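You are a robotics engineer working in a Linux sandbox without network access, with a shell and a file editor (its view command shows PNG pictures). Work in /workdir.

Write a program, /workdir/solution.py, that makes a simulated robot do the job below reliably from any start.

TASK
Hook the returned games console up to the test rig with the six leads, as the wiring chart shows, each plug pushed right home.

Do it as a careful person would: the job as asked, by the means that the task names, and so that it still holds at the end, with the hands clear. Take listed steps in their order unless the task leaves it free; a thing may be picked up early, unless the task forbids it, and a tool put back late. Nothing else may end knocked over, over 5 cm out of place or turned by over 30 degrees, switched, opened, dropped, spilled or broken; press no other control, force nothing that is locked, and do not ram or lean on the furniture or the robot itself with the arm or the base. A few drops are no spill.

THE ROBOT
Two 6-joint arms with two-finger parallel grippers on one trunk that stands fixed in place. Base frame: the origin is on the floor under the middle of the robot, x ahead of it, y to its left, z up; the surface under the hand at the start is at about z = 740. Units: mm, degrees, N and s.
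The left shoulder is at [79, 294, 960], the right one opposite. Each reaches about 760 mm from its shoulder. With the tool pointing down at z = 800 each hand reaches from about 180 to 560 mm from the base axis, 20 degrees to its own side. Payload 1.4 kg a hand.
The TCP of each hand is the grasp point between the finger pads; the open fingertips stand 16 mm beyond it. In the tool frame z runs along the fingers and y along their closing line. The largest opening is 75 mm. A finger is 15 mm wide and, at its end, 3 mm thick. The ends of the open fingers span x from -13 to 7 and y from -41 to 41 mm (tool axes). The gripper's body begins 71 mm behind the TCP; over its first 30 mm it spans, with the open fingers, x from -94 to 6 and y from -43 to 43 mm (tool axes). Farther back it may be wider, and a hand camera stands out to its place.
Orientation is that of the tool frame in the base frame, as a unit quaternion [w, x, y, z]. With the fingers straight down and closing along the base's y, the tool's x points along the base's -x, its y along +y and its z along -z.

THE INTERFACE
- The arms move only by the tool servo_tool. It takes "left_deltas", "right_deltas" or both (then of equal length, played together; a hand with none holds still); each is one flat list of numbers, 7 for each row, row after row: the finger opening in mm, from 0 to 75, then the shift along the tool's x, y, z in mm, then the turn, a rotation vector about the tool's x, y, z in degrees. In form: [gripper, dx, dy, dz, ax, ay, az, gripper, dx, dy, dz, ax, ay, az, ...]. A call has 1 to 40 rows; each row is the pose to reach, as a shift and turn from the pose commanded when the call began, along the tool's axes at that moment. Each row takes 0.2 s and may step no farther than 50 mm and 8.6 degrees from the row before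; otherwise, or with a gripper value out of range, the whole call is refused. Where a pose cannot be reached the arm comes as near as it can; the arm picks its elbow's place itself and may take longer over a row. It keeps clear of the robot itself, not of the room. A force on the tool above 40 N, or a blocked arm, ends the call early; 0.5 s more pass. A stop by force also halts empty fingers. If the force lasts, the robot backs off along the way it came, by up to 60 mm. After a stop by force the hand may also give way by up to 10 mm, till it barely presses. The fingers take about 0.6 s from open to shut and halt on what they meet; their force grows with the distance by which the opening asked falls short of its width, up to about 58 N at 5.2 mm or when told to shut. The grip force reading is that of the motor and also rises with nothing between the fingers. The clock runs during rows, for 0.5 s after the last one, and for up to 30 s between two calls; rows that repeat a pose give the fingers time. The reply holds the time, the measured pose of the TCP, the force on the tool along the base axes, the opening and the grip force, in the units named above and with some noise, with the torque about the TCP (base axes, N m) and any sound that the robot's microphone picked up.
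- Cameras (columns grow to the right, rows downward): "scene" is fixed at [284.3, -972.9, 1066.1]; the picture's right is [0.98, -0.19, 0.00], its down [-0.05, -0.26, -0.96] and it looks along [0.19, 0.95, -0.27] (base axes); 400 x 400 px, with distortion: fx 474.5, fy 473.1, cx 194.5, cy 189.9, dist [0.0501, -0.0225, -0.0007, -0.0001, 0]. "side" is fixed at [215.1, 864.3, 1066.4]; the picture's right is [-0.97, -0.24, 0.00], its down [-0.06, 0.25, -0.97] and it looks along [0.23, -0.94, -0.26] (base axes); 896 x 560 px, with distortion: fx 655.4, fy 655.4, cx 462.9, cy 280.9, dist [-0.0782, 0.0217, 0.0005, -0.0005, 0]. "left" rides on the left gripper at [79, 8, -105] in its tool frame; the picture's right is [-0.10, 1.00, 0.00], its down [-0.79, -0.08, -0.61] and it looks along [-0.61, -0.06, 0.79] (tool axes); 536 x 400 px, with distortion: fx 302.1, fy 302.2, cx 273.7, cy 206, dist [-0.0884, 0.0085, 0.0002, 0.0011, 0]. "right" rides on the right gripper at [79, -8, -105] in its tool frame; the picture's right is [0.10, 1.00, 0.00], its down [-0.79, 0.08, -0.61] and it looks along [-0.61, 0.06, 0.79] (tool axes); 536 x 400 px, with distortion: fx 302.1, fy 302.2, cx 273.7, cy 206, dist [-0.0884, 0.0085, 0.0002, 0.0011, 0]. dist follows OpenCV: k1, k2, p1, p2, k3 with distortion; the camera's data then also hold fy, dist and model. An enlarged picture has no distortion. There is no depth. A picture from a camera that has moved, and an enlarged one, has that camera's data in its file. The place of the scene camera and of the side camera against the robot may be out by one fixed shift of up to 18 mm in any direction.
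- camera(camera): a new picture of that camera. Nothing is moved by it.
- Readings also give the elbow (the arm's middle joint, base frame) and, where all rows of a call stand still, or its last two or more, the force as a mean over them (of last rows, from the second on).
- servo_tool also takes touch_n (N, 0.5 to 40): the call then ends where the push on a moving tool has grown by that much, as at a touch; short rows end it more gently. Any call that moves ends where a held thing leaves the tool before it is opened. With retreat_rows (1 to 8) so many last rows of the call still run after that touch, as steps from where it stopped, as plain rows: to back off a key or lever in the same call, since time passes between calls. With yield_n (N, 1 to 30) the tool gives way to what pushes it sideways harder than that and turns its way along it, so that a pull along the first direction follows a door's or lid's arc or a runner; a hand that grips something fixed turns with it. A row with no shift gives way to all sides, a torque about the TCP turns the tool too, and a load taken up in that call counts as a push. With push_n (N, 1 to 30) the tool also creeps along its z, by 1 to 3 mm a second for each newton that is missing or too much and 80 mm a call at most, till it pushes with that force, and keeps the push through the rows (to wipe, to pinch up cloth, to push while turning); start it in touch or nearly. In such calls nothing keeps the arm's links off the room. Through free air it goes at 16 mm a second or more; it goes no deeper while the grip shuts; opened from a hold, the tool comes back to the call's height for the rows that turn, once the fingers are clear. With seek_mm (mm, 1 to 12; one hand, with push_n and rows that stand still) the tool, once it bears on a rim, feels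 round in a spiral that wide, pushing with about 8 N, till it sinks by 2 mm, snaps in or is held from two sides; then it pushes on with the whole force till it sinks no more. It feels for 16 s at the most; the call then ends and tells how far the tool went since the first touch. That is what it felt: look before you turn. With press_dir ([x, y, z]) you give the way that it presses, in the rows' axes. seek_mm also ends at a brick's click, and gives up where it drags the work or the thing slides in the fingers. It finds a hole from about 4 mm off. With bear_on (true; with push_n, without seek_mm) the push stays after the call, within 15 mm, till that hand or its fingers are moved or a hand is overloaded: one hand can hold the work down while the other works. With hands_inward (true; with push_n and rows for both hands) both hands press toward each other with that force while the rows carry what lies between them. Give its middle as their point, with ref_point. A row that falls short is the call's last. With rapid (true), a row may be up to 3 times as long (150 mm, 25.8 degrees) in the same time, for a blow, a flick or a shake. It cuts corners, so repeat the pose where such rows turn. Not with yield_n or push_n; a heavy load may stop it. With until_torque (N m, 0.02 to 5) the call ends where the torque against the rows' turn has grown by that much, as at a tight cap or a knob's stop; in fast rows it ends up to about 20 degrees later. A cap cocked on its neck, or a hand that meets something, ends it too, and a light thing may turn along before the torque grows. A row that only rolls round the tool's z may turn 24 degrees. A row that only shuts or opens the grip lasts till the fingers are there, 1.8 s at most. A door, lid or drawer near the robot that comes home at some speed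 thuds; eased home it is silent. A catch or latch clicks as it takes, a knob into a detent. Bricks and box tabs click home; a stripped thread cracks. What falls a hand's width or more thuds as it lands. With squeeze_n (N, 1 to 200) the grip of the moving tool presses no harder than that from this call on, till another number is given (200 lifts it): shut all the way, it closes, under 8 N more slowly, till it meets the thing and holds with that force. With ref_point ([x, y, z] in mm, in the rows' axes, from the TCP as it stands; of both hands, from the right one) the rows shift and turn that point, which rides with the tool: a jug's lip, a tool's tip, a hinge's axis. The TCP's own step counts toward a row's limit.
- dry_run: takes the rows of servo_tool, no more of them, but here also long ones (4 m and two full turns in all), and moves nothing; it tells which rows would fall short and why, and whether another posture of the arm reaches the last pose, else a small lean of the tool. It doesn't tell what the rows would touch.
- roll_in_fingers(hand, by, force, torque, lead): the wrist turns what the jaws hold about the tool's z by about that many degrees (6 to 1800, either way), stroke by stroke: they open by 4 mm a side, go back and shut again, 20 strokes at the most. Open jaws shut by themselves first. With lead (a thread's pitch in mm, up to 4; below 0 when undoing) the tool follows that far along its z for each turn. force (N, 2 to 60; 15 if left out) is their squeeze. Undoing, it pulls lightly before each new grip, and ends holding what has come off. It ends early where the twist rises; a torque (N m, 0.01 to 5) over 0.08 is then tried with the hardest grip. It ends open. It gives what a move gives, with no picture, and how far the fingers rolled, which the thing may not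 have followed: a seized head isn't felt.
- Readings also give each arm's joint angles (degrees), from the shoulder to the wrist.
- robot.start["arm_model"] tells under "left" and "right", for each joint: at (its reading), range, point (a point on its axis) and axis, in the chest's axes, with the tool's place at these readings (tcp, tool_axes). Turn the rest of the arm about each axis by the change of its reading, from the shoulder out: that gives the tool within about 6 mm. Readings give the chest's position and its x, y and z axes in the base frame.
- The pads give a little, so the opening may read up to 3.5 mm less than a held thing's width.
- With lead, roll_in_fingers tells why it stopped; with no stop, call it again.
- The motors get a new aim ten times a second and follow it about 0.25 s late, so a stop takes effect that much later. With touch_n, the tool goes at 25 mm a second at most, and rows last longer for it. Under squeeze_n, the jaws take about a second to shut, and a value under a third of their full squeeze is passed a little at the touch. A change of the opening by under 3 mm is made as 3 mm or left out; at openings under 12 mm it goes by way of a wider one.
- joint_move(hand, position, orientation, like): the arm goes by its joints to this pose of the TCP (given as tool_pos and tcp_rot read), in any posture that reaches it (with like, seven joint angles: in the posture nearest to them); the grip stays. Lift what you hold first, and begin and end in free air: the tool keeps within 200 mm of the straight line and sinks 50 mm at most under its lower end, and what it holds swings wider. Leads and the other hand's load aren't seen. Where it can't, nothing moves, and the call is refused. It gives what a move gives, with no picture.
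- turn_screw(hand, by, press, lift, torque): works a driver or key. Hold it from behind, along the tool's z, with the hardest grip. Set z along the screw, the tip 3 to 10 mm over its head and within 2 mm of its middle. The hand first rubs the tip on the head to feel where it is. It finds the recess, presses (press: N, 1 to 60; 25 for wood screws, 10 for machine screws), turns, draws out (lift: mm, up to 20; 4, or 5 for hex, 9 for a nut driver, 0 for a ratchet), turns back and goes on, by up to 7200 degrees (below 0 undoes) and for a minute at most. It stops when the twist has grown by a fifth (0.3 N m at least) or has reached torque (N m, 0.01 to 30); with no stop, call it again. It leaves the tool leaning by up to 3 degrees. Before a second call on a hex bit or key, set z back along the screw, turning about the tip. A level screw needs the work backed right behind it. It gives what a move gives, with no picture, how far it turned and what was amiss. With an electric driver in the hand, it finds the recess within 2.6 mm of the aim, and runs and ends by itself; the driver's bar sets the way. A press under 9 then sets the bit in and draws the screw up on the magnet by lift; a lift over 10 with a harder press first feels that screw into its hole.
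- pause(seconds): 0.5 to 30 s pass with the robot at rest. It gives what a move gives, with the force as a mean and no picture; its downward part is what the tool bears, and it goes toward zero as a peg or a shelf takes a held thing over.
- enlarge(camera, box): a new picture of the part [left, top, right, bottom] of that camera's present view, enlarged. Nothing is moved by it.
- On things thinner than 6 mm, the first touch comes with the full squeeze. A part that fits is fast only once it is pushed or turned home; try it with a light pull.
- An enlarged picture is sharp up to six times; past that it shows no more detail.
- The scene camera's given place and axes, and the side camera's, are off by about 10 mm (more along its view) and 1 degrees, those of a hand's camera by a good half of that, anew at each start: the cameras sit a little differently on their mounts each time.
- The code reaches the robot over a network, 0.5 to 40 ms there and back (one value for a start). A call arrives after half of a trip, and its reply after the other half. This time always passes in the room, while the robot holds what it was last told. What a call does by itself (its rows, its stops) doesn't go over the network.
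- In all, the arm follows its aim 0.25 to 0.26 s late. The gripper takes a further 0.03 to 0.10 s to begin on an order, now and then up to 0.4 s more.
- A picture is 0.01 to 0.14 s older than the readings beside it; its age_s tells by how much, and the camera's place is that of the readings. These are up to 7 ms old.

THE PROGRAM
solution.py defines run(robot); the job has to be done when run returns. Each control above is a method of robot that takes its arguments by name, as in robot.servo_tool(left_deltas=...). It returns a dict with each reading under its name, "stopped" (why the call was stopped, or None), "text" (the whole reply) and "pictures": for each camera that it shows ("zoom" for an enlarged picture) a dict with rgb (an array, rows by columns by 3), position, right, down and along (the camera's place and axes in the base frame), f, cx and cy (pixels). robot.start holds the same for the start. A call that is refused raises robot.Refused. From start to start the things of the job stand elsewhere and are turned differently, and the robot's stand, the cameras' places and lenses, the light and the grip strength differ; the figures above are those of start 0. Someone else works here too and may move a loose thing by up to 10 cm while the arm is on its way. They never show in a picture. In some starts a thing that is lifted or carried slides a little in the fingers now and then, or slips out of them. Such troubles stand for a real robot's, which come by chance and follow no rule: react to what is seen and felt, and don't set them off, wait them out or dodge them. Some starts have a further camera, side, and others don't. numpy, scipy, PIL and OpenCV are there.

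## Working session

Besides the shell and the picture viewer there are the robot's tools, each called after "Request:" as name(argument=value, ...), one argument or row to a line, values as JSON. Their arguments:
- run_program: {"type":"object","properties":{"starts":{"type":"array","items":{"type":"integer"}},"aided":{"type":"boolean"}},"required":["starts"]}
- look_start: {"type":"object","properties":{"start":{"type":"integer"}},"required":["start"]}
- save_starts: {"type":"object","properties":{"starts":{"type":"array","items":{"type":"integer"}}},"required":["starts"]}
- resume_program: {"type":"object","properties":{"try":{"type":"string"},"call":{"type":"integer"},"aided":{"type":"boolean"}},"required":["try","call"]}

Start 0 reads:
time: 0.0
left_tool_pos: [336.5, 205.2, 981.7]
left_tcp_rot: [0.001, 0.001, 1.0, -0.003]
left_wrist_force: [-0.4, 0.6, 0.3]
left_wrist_torque: [-0.03, -0.01, 0.05]
left_width: 75.0
left_gripper_force: 0.1
left_joint angles: [16.3, 13.5, 0.0, 89.1, 77.3, 89.8, 16.2]
left_elbow: [138.0, 276.9, 1217.1]
right_tool_pos: [275.8, -442.6, 979.3]
right_tcp_rot: [-0.001, 0.001, 1.0, -0.004]
right_wrist_force: [0.8, -0.1, 0.0]
right_wrist_torque: [0.01, 0.02, 0.01]
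right_width: 75.0
right_gripper_force: 0.0
right_joint angles: [-28.5, 5.1, 0.0, 99.5, 75.2, 90.5, -28.4]
right_elbow: [98.0, -321.0, 1222.9]
chest position: [-0.1, 0.1, 960.0]
chest axes: [[1.0, 0.0, 0.0], [0.0, 1.0, 0.0], [0.0, 0.0, 1.0]]
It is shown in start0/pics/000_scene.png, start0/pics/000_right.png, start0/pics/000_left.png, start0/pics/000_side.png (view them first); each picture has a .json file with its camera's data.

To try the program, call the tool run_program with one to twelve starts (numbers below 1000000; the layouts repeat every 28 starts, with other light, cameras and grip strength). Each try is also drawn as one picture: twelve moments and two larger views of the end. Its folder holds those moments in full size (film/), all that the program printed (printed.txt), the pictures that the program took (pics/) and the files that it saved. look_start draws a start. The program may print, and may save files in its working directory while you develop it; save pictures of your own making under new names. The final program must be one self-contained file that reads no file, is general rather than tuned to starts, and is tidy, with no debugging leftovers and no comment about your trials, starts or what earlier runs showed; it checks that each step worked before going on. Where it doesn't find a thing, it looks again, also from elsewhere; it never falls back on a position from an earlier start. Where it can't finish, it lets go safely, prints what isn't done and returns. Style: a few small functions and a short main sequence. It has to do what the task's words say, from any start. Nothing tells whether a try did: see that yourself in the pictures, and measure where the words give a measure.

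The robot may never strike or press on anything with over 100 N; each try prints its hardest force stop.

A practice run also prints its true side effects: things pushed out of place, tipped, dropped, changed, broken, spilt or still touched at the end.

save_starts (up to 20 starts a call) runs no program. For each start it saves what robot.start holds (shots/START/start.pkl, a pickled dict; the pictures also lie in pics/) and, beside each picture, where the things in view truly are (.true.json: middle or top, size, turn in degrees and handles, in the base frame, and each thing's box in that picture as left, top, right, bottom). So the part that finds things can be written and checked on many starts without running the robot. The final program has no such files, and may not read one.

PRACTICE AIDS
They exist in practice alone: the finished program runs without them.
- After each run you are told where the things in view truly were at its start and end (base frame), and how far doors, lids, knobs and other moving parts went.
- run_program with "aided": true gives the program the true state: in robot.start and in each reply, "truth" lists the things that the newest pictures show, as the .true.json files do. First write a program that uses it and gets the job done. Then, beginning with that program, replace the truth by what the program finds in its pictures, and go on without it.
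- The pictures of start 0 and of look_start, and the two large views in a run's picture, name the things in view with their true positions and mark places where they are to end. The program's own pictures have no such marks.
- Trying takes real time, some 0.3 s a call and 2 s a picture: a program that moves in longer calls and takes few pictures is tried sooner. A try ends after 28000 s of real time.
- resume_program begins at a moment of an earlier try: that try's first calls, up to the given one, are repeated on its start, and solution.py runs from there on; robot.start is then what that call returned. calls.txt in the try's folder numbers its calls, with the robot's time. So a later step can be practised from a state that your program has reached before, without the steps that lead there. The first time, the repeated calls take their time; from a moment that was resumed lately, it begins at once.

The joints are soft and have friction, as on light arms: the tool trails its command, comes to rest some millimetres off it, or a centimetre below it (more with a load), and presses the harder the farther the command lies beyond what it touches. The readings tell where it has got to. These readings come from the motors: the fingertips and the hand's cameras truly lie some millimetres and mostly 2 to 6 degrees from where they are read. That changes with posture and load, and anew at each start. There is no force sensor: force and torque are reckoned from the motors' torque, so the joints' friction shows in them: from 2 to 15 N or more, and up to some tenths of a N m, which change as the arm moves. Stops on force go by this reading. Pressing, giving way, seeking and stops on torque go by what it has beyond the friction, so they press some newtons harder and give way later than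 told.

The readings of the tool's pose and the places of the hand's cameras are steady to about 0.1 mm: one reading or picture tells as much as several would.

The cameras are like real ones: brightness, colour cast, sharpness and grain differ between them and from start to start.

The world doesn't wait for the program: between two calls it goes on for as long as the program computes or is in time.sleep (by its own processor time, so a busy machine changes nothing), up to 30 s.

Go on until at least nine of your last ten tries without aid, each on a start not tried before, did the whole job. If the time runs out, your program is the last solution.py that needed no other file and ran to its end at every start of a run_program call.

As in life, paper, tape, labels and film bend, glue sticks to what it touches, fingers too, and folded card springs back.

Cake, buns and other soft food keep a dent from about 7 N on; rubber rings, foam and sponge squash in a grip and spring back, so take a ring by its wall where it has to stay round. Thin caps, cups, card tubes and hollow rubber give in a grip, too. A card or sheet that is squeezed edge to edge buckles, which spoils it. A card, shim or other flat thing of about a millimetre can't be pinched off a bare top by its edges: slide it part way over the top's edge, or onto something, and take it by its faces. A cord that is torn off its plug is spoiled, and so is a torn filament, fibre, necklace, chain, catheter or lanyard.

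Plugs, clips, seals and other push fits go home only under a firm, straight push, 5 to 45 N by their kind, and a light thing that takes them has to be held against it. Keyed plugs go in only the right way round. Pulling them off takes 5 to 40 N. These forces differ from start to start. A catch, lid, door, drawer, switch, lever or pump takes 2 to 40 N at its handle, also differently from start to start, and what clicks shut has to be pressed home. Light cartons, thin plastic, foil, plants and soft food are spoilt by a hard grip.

```bash
cd /workdir; ls -laR . | head -60; cat start0/pics/*.json; nproc; free -g; python3 -V
```

```text
.:
total 16
drwxr-xr-x  4 agent agent 4096 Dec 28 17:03 .
drwxr-xr-x 22 root  root  4096 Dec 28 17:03 ..
drwxr-xr-x  2 agent agent 4096 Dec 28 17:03 pics
drwxr-xr-x  3 agent agent 4096 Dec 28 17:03 start0

./pics:
total 8
drwxr-xr-x 2 agent agent 4096 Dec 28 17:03 .
drwxr-xr-x 4 agent agent 4096 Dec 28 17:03 ..

./start0:
total 12
drwxr-xr-x 3 agent agent 4096 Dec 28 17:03 .
drwxr-xr-x 4 agent agent 4096 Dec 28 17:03 ..
drwxr-xr-x 2 agent agent 4096 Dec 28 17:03 pics

./start0/pics:
total 1512
drwxr-xr-x 2 agent agent   4096 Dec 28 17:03 .
drwxr-xr-x 3 agent agent   4096 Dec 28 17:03 ..
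-rw-r--r-- 1 agent agent    276 Jan  1  1970 000_left.json
-rw-r--r-- 1 agent agent 278619 Jan  1  1970 000_left.png
-rw-r--r-- 1 agent agent    274 Jan  1  1970 000_right.json
-rw-r--r-- 1 agent agent 297262 Jan  1  1970 000_right.png
-rw-r--r-- 1 agent agent    277 Jan  1  1970 000_scene.json
-rw-r--r-- 1 agent agent 261147 Jan  1  1970 000_scene.png
-rw-r--r-- 1 agent agent    273 Jan  1  1970 000_side.json
-rw-r--r-- 1 agent agent 677847 Jan  1  1970 000_side.png
{"position": [257.2, 214.0, 1086.1], "right": [0.0987, 0.9951, -0.0043], "down": [0.7845, -0.0751, 0.6155], "along": [0.6122, -0.0641, -0.7881], "f": 302.1, "cx": 273.7, "cy": 206.0, "fy": 302.2, "dist": [-0.0884, 0.0085, 0.0002, 0.0011, 0], "model": "radial", "age_s": 0.054}{"position": [197.1, -447.5, 1083.9], "right": [-0.0956, 0.9954, -0.009], "down": [0.7867, 0.0811, 0.612], "along": [0.6099, 0.0514, -0.7908], "f": 302.1, "cx": 273.7, "cy": 206.0, "fy": 302.2, "dist": [-0.0884, 0.0085, 0.0002, 0.0011, 0], "model": "radial", "age_s": 0.027}{"position": [284.3, -972.9, 1066.1], "right": [0.9812, -0.1928, 0.0], "down": [-0.0514, -0.2616, -0.9638], "along": [0.1858, 0.9457, -0.2666], "f": 474.5, "cx": 194.5, "cy": 189.9, "fy": 473.1, "dist": [0.0501, -0.0225, -0.0007, -0.0001, 0], "model": "radial", "age_s": 0.046}{"position": [215.1, 864.3, 1066.4], "right": [-0.971, -0.239, 0.0], "down": [-0.062, 0.2518, -0.9658], "along": [0.2308, -0.9378, -0.2593], "f": 655.4, "cx": 462.9, "cy": 280.9, "fy": 655.4, "dist": [-0.0782, 0.0217, 0.0005, -0.0005, 0], "model": "radial", "age_s": 0.076}2
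               total        used        free      shared  buff/cache   available
Mem:               3           0           3           0           0           3
Swap:              0           0           0
Python 3.13.15
```

View /workdir/start0/pics/000_scene.png

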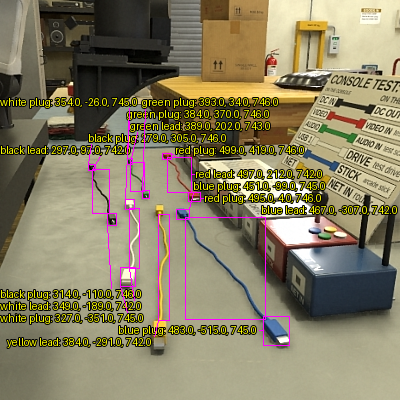

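View /workdir/start0/pics/000_side.png

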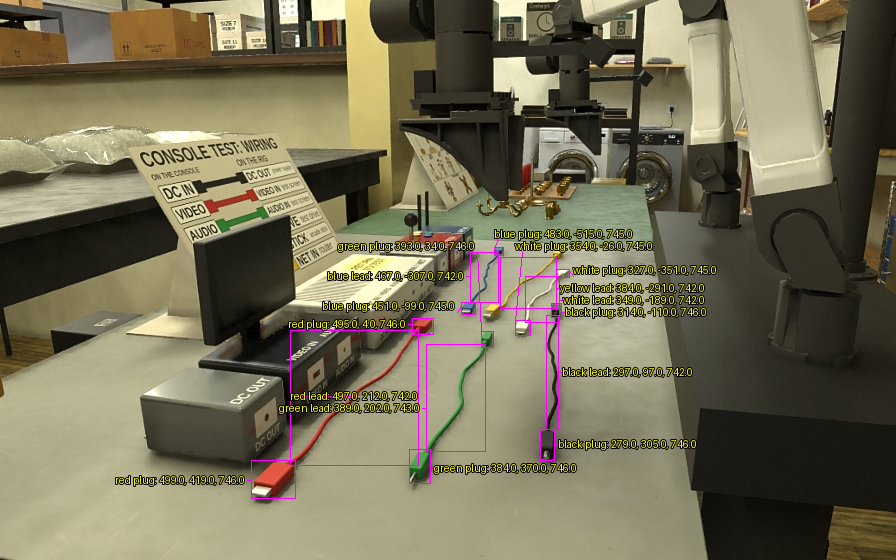

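View /workdir/start0/pics/000_left.png

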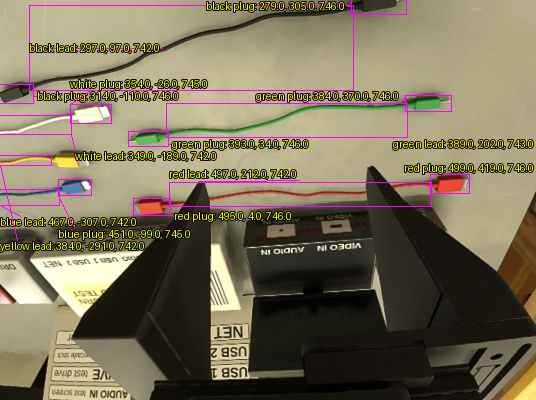

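View /workdir/start0/pics/000_right.png

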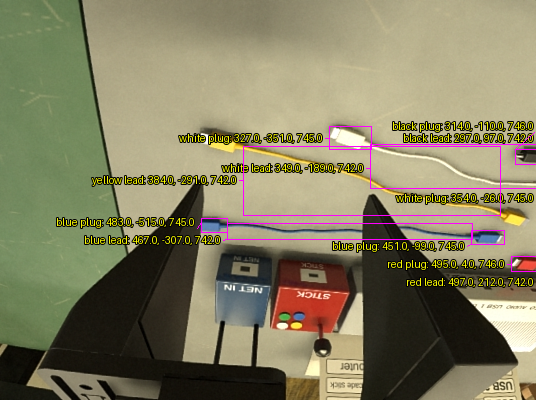

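Request:
save_starts(
  starts=[0,1,2,3,4,5,6,7,8,9,10,11,12,13],
)

```text
shots/0: start.pkl, pics/000_scene.true.json, pics/000_right.true.json, pics/000_left.true.json, pics/000_side.true.json
shots/1: start.pkl, pics/000_scene.true.json, pics/000_right.true.json, pics/000_left.true.json, pics/000_side.true.json
shots/2: start.pkl, pics/000_scene.true.json, pics/000_right.true.json, pics/000_left.true.json, pics/000_side.true.json
shots/3: start.pkl, pics/000_scene.true.json, pics/000_right.true.json, pics/000_left.true.json, pics/000_side.true.json
shots/4: start.pkl, pics/000_scene.true.json, pics/000_right.true.json, pics/000_left.true.json, pics/000_side.true.json
shots/5: start.pkl, pics/000_scene.true.json, pics/000_right.true.json, pics/000_left.true.json, pics/000_side.true.json
shots/6: start.pkl, pics/000_scene.true.json, pics/000_right.true.json, pics/000_left.true.json, pics/000_side.true.json
shots/7: start.pkl, pics/000_scene.true.json, pics/000_right.true.json, pics/000_left.true.json, pics/000_side.true.json
shots/8: start.pkl, pics/000_scene.true.json, pics/000_right.true.json, pics/000_left.true.json, pics/000_side.true.json
shots/9: start.pkl, pics/000_scene.true.json, pics/000_right.true.json, pics/000_left.true.json, pics/000_side.true.json
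shots/10: start.pkl, pics/000_scene.true.json, pics/000_right.true.json, pics/000_left.true.json, pics/000_side.true.json
shots/11: start.pkl, pics/000_scene.true.json, pics/000_right.true.json, pics/000_left.true.json, pics/000_side.true.json
shots/12: start.pkl, pics/000_scene.true.json, pics/000_right.true.json, pics/000_left.true.json, pics/000_side.true.json
shots/13: start.pkl, pics/000_scene.true.json, pics/000_right.true.json, pics/000_left.true.json, pics/000_side.true.json
```

Request:
save_starts(
  starts=[14,15,16,17,18,19,20,21,22,23,24,25,26,27],
)

```text
shots/14: start.pkl, pics/000_scene.true.json, pics/000_right.true.json, pics/000_left.true.json, pics/000_side.true.json
shots/15: start.pkl, pics/000_scene.true.json, pics/000_right.true.json, pics/000_left.true.json, pics/000_side.true.json
shots/16: start.pkl, pics/000_scene.true.json, pics/000_right.true.json, pics/000_left.true.json, pics/000_side.true.json
shots/17: start.pkl, pics/000_scene.true.json, pics/000_right.true.json, pics/000_left.true.json, pics/000_side.true.json
shots/18: start.pkl, pics/000_scene.true.json, pics/000_right.true.json, pics/000_left.true.json, pics/000_side.true.json
shots/19: start.pkl, pics/000_scene.true.json, pics/000_right.true.json, pics/000_left.true.json, pics/000_side.true.json
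shots/20: start.pkl, pics/000_scene.true.json, pics/000_right.true.json, pics/000_left.true.json, pics/000_side.true.json
shots/21: start.pkl, pics/000_scene.true.json, pics/000_right.true.json, pics/000_left.true.json, pics/000_side.true.json
shots/22: start.pkl, pics/000_scene.true.json, pics/000_right.true.json, pics/000_left.true.json, pics/000_side.true.json
shots/23: start.pkl, pics/000_scene.true.json, pics/000_right.true.json, pics/000_left.true.json, pics/000_side.true.json
shots/24: start.pkl, pics/000_scene.true.json, pics/000_right.true.json, pics/000_left.true.json, pics/000_side.true.json
shots/25: start.pkl, pics/000_scene.true.json, pics/000_right.true.json, pics/000_left.true.json, pics/000_side.true.json
shots/26: start.pkl, pics/000_scene.true.json, pics/000_right.true.json, pics/000_left.true.json, pics/000_side.true.json
shots/27: start.pkl, pics/000_scene.true.json, pics/000_right.true.json, pics/000_left.true.json, pics/000_side.true.json
```

```bash
cd /workdir; ls shots/0 shots/0/pics; for c in scene left; do cat shots/0/pics/000_$c.true.json; echo; done; python3 -c "
import pickle
s=pickle.load(open('shots/0/start.pkl','rb'))
for k,v in s.items():
    if k!='pictures': print(k, ':', v)
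for k,v in s['pictures'].items():
    print(k,{a:(b if a!='rgb' else b.shape) for a,b in v.items()})
"
```

```text
shots/0:
pics
start.pkl

shots/0/pics:
000_left.json
000_left.png
000_left.true.json
000_right.json
000_right.png
000_right.true.json
000_scene.json
000_scene.png
000_scene.true.json
000_side.json
000_side.png
000_side.true.json
{"time_s": 0.0, "things": [{"name": "black lead", "centre": [297.0, 97.0, 742.0], "corners": [[281.0, 282.0, 746.0], [312.0, -87.0, 746.0], [312.0, -87.0, 746.0], [281.0, 282.0, 746.0]], "top_z": 746.0, "box": [92, 169, 109, 213]}, {"name": "black plug", "centre": [279.0, 305.0, 746.0], "size": [13.0, 13.0, 52.0], "yaw": 5.0, "tilt": 90, "foot_top_z": [740.0, 753.0], "box": [88, 164, 95, 170]}, {"name": "black plug", "centre": [314.0, -110.0, 746.0], "size": [13.0, 13.0, 52.0], "yaw": -175.0, "tilt": 90, "foot_top_z": [740.0, 753.0], "box": [107, 213, 116, 225]}, {"name": "red lead", "centre": [497.0, 212.0, 742.0], "corners": [[495.0, 29.0, 746.0], [495.0, 29.0, 746.0], [499.0, 395.0, 746.0], [499.0, 395.0, 746.0]], "top_z": 746.0, "box": [167, 157, 191, 192]}, {"name": "red plug", "centre": [499.0, 419.0, 746.0], "size": [21.0, 12.0, 53.0], "yaw": -1.0, "tilt": 90, "foot_top_z": [740.0, 752.0], "box": [162, 153, 171, 159]}, {"name": "red plug", "centre": [495.0, 4.0, 746.0], "size": [21.0, 12.0, 53.0], "yaw": 179.0, "tilt": 90, "foot_top_z": [740.0, 752.0], "box": [188, 192, 200, 201]}, {"name": "green lead", "centre": [389.0, 202.0, 743.0], "corners": [[385.0, 346.0, 746.0], [392.0, 58.0, 746.0], [392.0, 58.0, 746.0], [385.0, 346.0, 746.0]], "top_z": 746.0, "box": [130, 162, 144, 191]}, {"name": "green plug", "centre": [384.0, 370.0, 746.0], "size": [12.0, 12.0, 52.0], "yaw": 1.0, "tilt": 90, "foot_top_z": [740.0, 752.0], "box":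 [127, 158, 132, 164]}, {"name": "green plug", "centre": [393.0, 34.0, 746.0], "size": [12.0, 12.0, 52.0], "yaw": -179.0, "tilt": 90, "foot_top_z": [740.0, 752.0], "box": [142, 190, 149, 198]}, {"name": "white lead", "centre": [349.0, -189.0, 742.0], "corners": [[332.0, -328.0, 745.0], [332.0, -328.0, 745.0], [354.0, -49.0, 745.0], [354.0, -49.0, 745.0]], "top_z": 745.0, "box": [129, 208, 139, 268]}, {"name": "white plug", "centre": [354.0, -26.0, 745.0], "size": [17.0, 10.0, 51.0], "yaw": 1.0, "tilt": 90, "foot_top_z": [740.0, 750.0], "box": [125, 199, 134, 209]}, {"name": "white plug", "centre": [327.0, -351.0, 745.0], "size": [17.0, 10.0, 51.0], "yaw": 169.0, "tilt": 90, "foot_top_z": [740.0, 750.0], "box": [120, 267, 135, 286]}, {"name": "blue lead", "centre": [467.0, -307.0, 742.0], "corners": [[453.0, -123.0, 745.0], [481.0, -492.0, 745.0], [481.0, -492.0, 745.0], [453.0, -123.0, 745.0]], "top_z": 745.0, "box": [185, 217, 265, 319]}, {"name": "blue plug", "centre": [451.0, -99.0, 745.0], "size": [17.0, 10.0, 51.0], "yaw": 4.0, "tilt": 90, "foot_top_z": [740.0, 750.0], "box": [176, 209, 189, 219]}, {"name": "blue plug", "centre": [483.0, -515.0, 745.0], "size": [17.0, 10.0, 51.0], "yaw": -176.0, "tilt": 90, "foot_top_z": [740.0, 750.0], "box": [263, 316, 289, 345]}, {"name": "yellow lead", "centre": [384.0, -291.0, 742.0], "corners": [[355.0, -476.0, 747.0], [355.0, -476.0, 747.0], [405.0, -105.0, 747.0], [405.0, -105.0, 747.0]], "top_z": 747.0, "box": [158, 214, 169, 320]}]}
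{"time_s": 0.0, "things": [{"name": "black lead", "centre": [297.0, 97.0, 742.0], "corners": [[281.0, 282.0, 746.0], [312.0, -87.0, 746.0], [312.0, -87.0, 746.0], [281.0, 282.0, 746.0]], "top_z": 746.0, "box": [29, 5, 353, 90]}, {"name": "black plug", "centre": [279.0, 305.0, 746.0], "size": [13.0, 13.0, 52.0], "yaw": 5.0, "tilt": 90, "foot_top_z": [740.0, 753.0], "box": [351, -10, 406, 14]}, {"name": "black plug", "centre": [314.0, -110.0, 746.0], "size": [13.0, 13.0, 52.0], "yaw": -175.0, "tilt": 90, "foot_top_z": [740.0, 753.0], "box": [-4, 84, 33, 103]}, {"name": "red lead", "centre": [497.0, 212.0, 742.0], "corners": [[495.0, 29.0, 746.0], [495.0, 29.0, 746.0], [499.0, 395.0, 746.0], [499.0, 395.0, 746.0]], "top_z": 746.0, "box": [169, 182, 431, 206]}, {"name": "red plug", "centre": [499.0, 419.0, 746.0], "size": [21.0, 12.0, 53.0], "yaw": -1.0, "tilt": 90, "foot_top_z": [740.0, 752.0], "box": [430, 174, 469, 193]}, {"name": "red plug", "centre": [495.0, 4.0, 746.0], "size": [21.0, 12.0, 53.0], "yaw": 179.0, "tilt": 90, "foot_top_z": [740.0, 752.0], "box": [133, 198, 170, 215]}, {"name": "green lead", "centre": [389.0, 202.0, 743.0], "corners": [[385.0, 346.0, 746.0], [392.0, 58.0, 746.0], [392.0, 58.0, 746.0], [385.0, 346.0, 746.0]], "top_z": 746.0, "box": [166, 103, 407, 137]}, {"name": "green plug", "centre": [384.0, 370.0, 746.0], "size": [12.0, 12.0, 52.0], "yaw": 1.0, "tilt": 90, "foot_top_z": [740.0, 752.0], "box": [405, 95, 451, 111]}, {"name": "green plug", "centre": [393.0, 34.0, 746.0], "size": [12.0, 12.0, 52.0], "yaw": -179.0, "tilt": 90, "foot_top_z": [740.0, 752.0], "box": [128, 131, 168, 146]}, {"name": "white lead", "centre": [349.0, -189.0, 742.0], "corners": [[332.0, -328.0, 745.0], [332.0, -328.0, 745.0], [354.0, -49.0, 745.0], [354.0, -49.0, 745.0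]], "top_z": 745.0, "box": [-16, 115, 71, 134]}, {"name": "white plug", "centre": [354.0, -26.0, 745.0], "size": [17.0, 10.0, 51.0], "yaw": 1.0, "tilt": 90, "foot_top_z": [740.0, 750.0], "box": [70, 104, 111, 123]}, {"name": "white plug", "centre": [327.0, -351.0, 745.0], "size": [17.0, 10.0, 51.0], "yaw": 169.0, "tilt": 90, "foot_top_z": [740.0, 750.0]}, {"name": "blue lead", "centre": [467.0, -307.0, 742.0], "corners": [[453.0, -123.0, 745.0], [481.0, -492.0, 745.0], [481.0, -492.0, 745.0], [453.0, -123.0, 745.0]], "top_z": 745.0, "box": [-18, 189, 59, 205]}, {"name": "blue plug", "centre": [451.0, -99.0, 745.0], "size": [17.0, 10.0, 51.0], "yaw": 4.0, "tilt": 90, "foot_top_z": [740.0, 750.0], "box": [58, 179, 91, 195]}, {"name": "blue plug", "centre": [483.0, -515.0, 745.0], "size": [17.0, 10.0, 51.0], "yaw": -176.0, "tilt": 90, "foot_top_z": [740.0, 750.0]}, {"name": "yellow lead", "centre": [384.0, -291.0, 742.0], "corners": [[355.0, -476.0, 747.0], [355.0, -476.0, 747.0], [405.0, -105.0, 747.0], [405.0, -105.0, 747.0]], "top_z": 747.0, "box": [-17, 155, 51, 165]}]}
stopped : None
text : time: 0.0
left_tool_pos: [336.5, 205.2, 981.7]
left_tcp_rot: [0.001, 0.001, 1.0, -0.003]
left_wrist_force: [-0.4, 0.6, 0.3]
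left_wrist_torque: [-0.03, -0.01, 0.05]
left_width: 75.0
left_gripper_force: 0.1
left_joint angles: [16.3, 13.5, 0.0, 89.1, 77.3, 89.8, 16.2]
left_elbow: [138.0, 276.9, 1217.1]
right_tool_pos: [275.8, -442.6, 979.3]
right_tcp_rot: [-0.001, 0.001, 1.0, -0.004]
right_wrist_force: [0.8, -0.1, 0.0]
right_wrist_torque: [0.01, 0.02, 0.01]
right_width: 75.0
right_gripper_force: 0.0
right_joint angles: [-28.5, 5.1, 0.0, 99.5, 75.2, 90.5, -28.4]
right_elbow: [98.0, -321.0, 1222.9]
chest position: [-0.1, 0.1, 960.0]
chest axes: [[1.0, 0.0, 0.0], [0.0, 1.0, 0.0], [0.0, 0.0, 1.0]]
time : 0.0
left_tool_pos : [336.5, 205.2, 981.7]
left_tcp_rot : [0.001, 0.001, 1.0, -0.003]
left_wrist_force : [-0.4, 0.6, 0.3]
left_wrist_torque : [-0.03, -0.01, 0.05]
left_width : 75.0
left_gripper_force : 0.1
left_joint angles : [16.3, 13.5, 0.0, 89.1, 77.3, 89.8, 16.2]
left_elbow : [138.0, 276.9, 1217.1]
right_tool_pos : [275.8, -442.6, 979.3]
right_tcp_rot : [-0.001, 0.001, 1.0, -0.004]
right_wrist_force : [0.8, -0.1, 0.0]
right_wrist_torque : [0.01, 0.02, 0.01]
right_width : 75.0
right_gripper_force : 0.0
right_joint angles : [-28.5, 5.1, 0.0, 99.5, 75.2, 90.5, -28.4]
right_elbow : [98.0, -321.0, 1222.9]
chest position : [-0.1, 0.1, 960.0]
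chest axes : [[1.0, 0.0, 0.0], [0.0, 1.0, 0.0], [0.0, 0.0, 1.0]]
arm_model : {'left': {'at': [16.34, 13.46, 0.0, 89.06, 77.26, 89.76, 16.25], 'range': [[-148.0, 173.0], [-88.0, 118.0], [0.0, 0.0], [2.0, 175.0], [-88.0, 88.0], [2.0, 178.0], [-118.0, 118.0]], 'point': [[60.0, 300.0, -40.9], [79.2, 294.3, 0.0], [79.2, 294.3, 0.0], [138.2, 277.1, 256.7], [380.2, 206.1, 262.2], [418.3, 194.9, 188.3], [380.5, 205.9, 152.9]], 'axis': [[0.0, 0.0, -1.0], [0.2813, 0.9596, 0.0], [0.0, 0.0, 0.0], [0.2813, 0.9596, 0.0], [0.2813, 0.9596, 0.0], [0.9596, -0.2813, 0.0038], [-0.0024, 0.0051, 1.0]], 'slides': [False, False, False, False, False, False, False], 'tcp': [336.8, 205.3, 21.8], 'tool_axes': [[-1.0, 0.0017, -0.0024], [0.0017, 1.0, -0.0051], [0.0024, -0.0051, -1.0]]}, 'right': {'at': [-28.48, 5.06, 0.0, 99.5, 75.24, 90.49, -28.37], 'range': [[-148.0, 173.0], [-88.0, 118.0], [0.0, 0.0], [2.0, 175.0], [-88.0, 88.0], [2.0, 178.0], [-118.0, 118.0]], 'point': [[60.0, -300.0, -40.9], [77.6, -309.5, 0.0], [77.6, -309.5, 0.0], [98.1, -320.6, 263.0], [319.7, -440.9, 259.4], [354.7, -459.9, 185.6], [319.9, -441.4, 150.1]], 'axis': [[0.0, 0.0, 1.0], [0.4769, 0.879, 0.0], [0.0, 0.0, 0.0], [0.4769, 0.879, 0.0], [0.4769, 0.879, 0.0], [-0.879, 0.4769, -0.0035], [-0.001, -0.0092, -1.0]], 'slides': [False, False, False, False, False, False, False], 'tcp': [275.8, -442.5, 19.2], 'tool_axes': [[-1.0, 0.002, 0.001], [0.002, 1.0, -0.0092], [-0.001, -0.0092, -1.0]]}}
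scene {'position': array([ 284.3, -972.9, 1066.1]), 'right': array([ 0.9812, -0.1928,  0.    ]), 'down': array([-0.0514, -0.2616, -0.9638]), 'along': array([ 0.1858,  0.9457, -0.2666]), 'f': 474.5, 'cx': 194.5, 'cy': 189.9, 'fy': 473.1, 'dist': array([ 0.0501, -0.0225, -0.0007, -0.0001,  0.    ]), 'model': 'radial', 'age_s': 0.046, 'rgb': (400, 400, 3)}
right {'position': array([ 197.1, -447.5, 1083.9]), 'right': array([-0.0956,  0.9954, -0.009 ]), 'down': array([0.7867, 0.0811, 0.612 ]), 'along': array([ 0.6099,  0.0514, -0.7908]), 'f': 302.1, 'cx': 273.7, 'cy': 206.0, 'fy': 302.2, 'dist': array([-0.0884,  0.0085,  0.0002,  0.0011,  0.    ]), 'model': 'radial', 'age_s': 0.027, 'rgb': (400, 536, 3)}
left {'position': array([ 257.2,  214. , 1086.1]), 'right': array([ 0.0987,  0.9951, -0.0043]), 'down': array([ 0.7845, -0.0751,  0.6155]), 'along': array([ 0.6122, -0.0641, -0.7881]), 'f': 302.1, 'cx': 273.7, 'cy': 206.0, 'fy': 302.2, 'dist': array([-0.0884,  0.0085,  0.0002,  0.0011,  0.    ]), 'model': 'radial', 'age_s': 0.054, 'rgb': (400, 536, 3)}
side {'position': array([ 215.1,  864.3, 1066.4]), 'right': array([-0.971, -0.239,  0.   ]), 'down': array([-0.062 ,  0.2518, -0.9658]), 'along': array([ 0.2308, -0.9378, -0.2593]), 'f': 655.4, 'cx': 462.9, 'cy': 280.9, 'fy': 655.4, 'dist': array([-0.0782,  0.0217,  0.0005, -0.0005,  0.    ]), 'model': 'radial', 'age_s': 0.076, 'rgb': (560, 896, 3)}
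```

```bash
cd /workdir; mkdir -p tmp; cat > mont.py <<'EOF'
import sys, numpy as np
from PIL import Image, ImageDraw
def mont(files, out, cols=3, scale=1.0, labels=None):
    ims=[f if isinstance(f,Image.Image) else (Image.fromarray(f) if isinstance(f,np.ndarray) else Image.open(f).convert('RGB')) for f in files]
    ims=[i.resize((int(i.width*scale),int(i.height*scale)),Image.LANCZOS) for i in ims]
    w=max(i.width for i in ims);h=max(i.height for i in ims)
    rows=(len(ims)+cols-1)//cols
    M=Image.new('RGB',(w*cols,h*rows))
    for k,i in enumerate(ims):
        M.paste(i,((k%cols)*w,(k//cols)*h))
        l=labels[k] if labels else (files[k][-24:] if isinstance(files[k],str) else str(k))
        ImageDraw.Draw(M).text(((k%cols)*w+3,(k//cols)*h+3),l,fill=(255,0,255))
    M.save(out)
if __name__=='__main__':
    mont(sys.argv[4:],sys.argv[1],int(sys.argv[2]),float(sys.argv[3]))
EOF
python3 mont.py tmp/a.png 5 0.9 $(for i in $(seq 0 14); do echo shots/$i/pics/000_scene.png; done); ls shots/*/pics/*side.png | wc -l; python3 mont.py tmp/b.png 3 1 $(for i in 1 2 3 4; do echo shots/$i/pics/000_left.png shots/$i/pics/000_right.png; done)
```

```text
28
```

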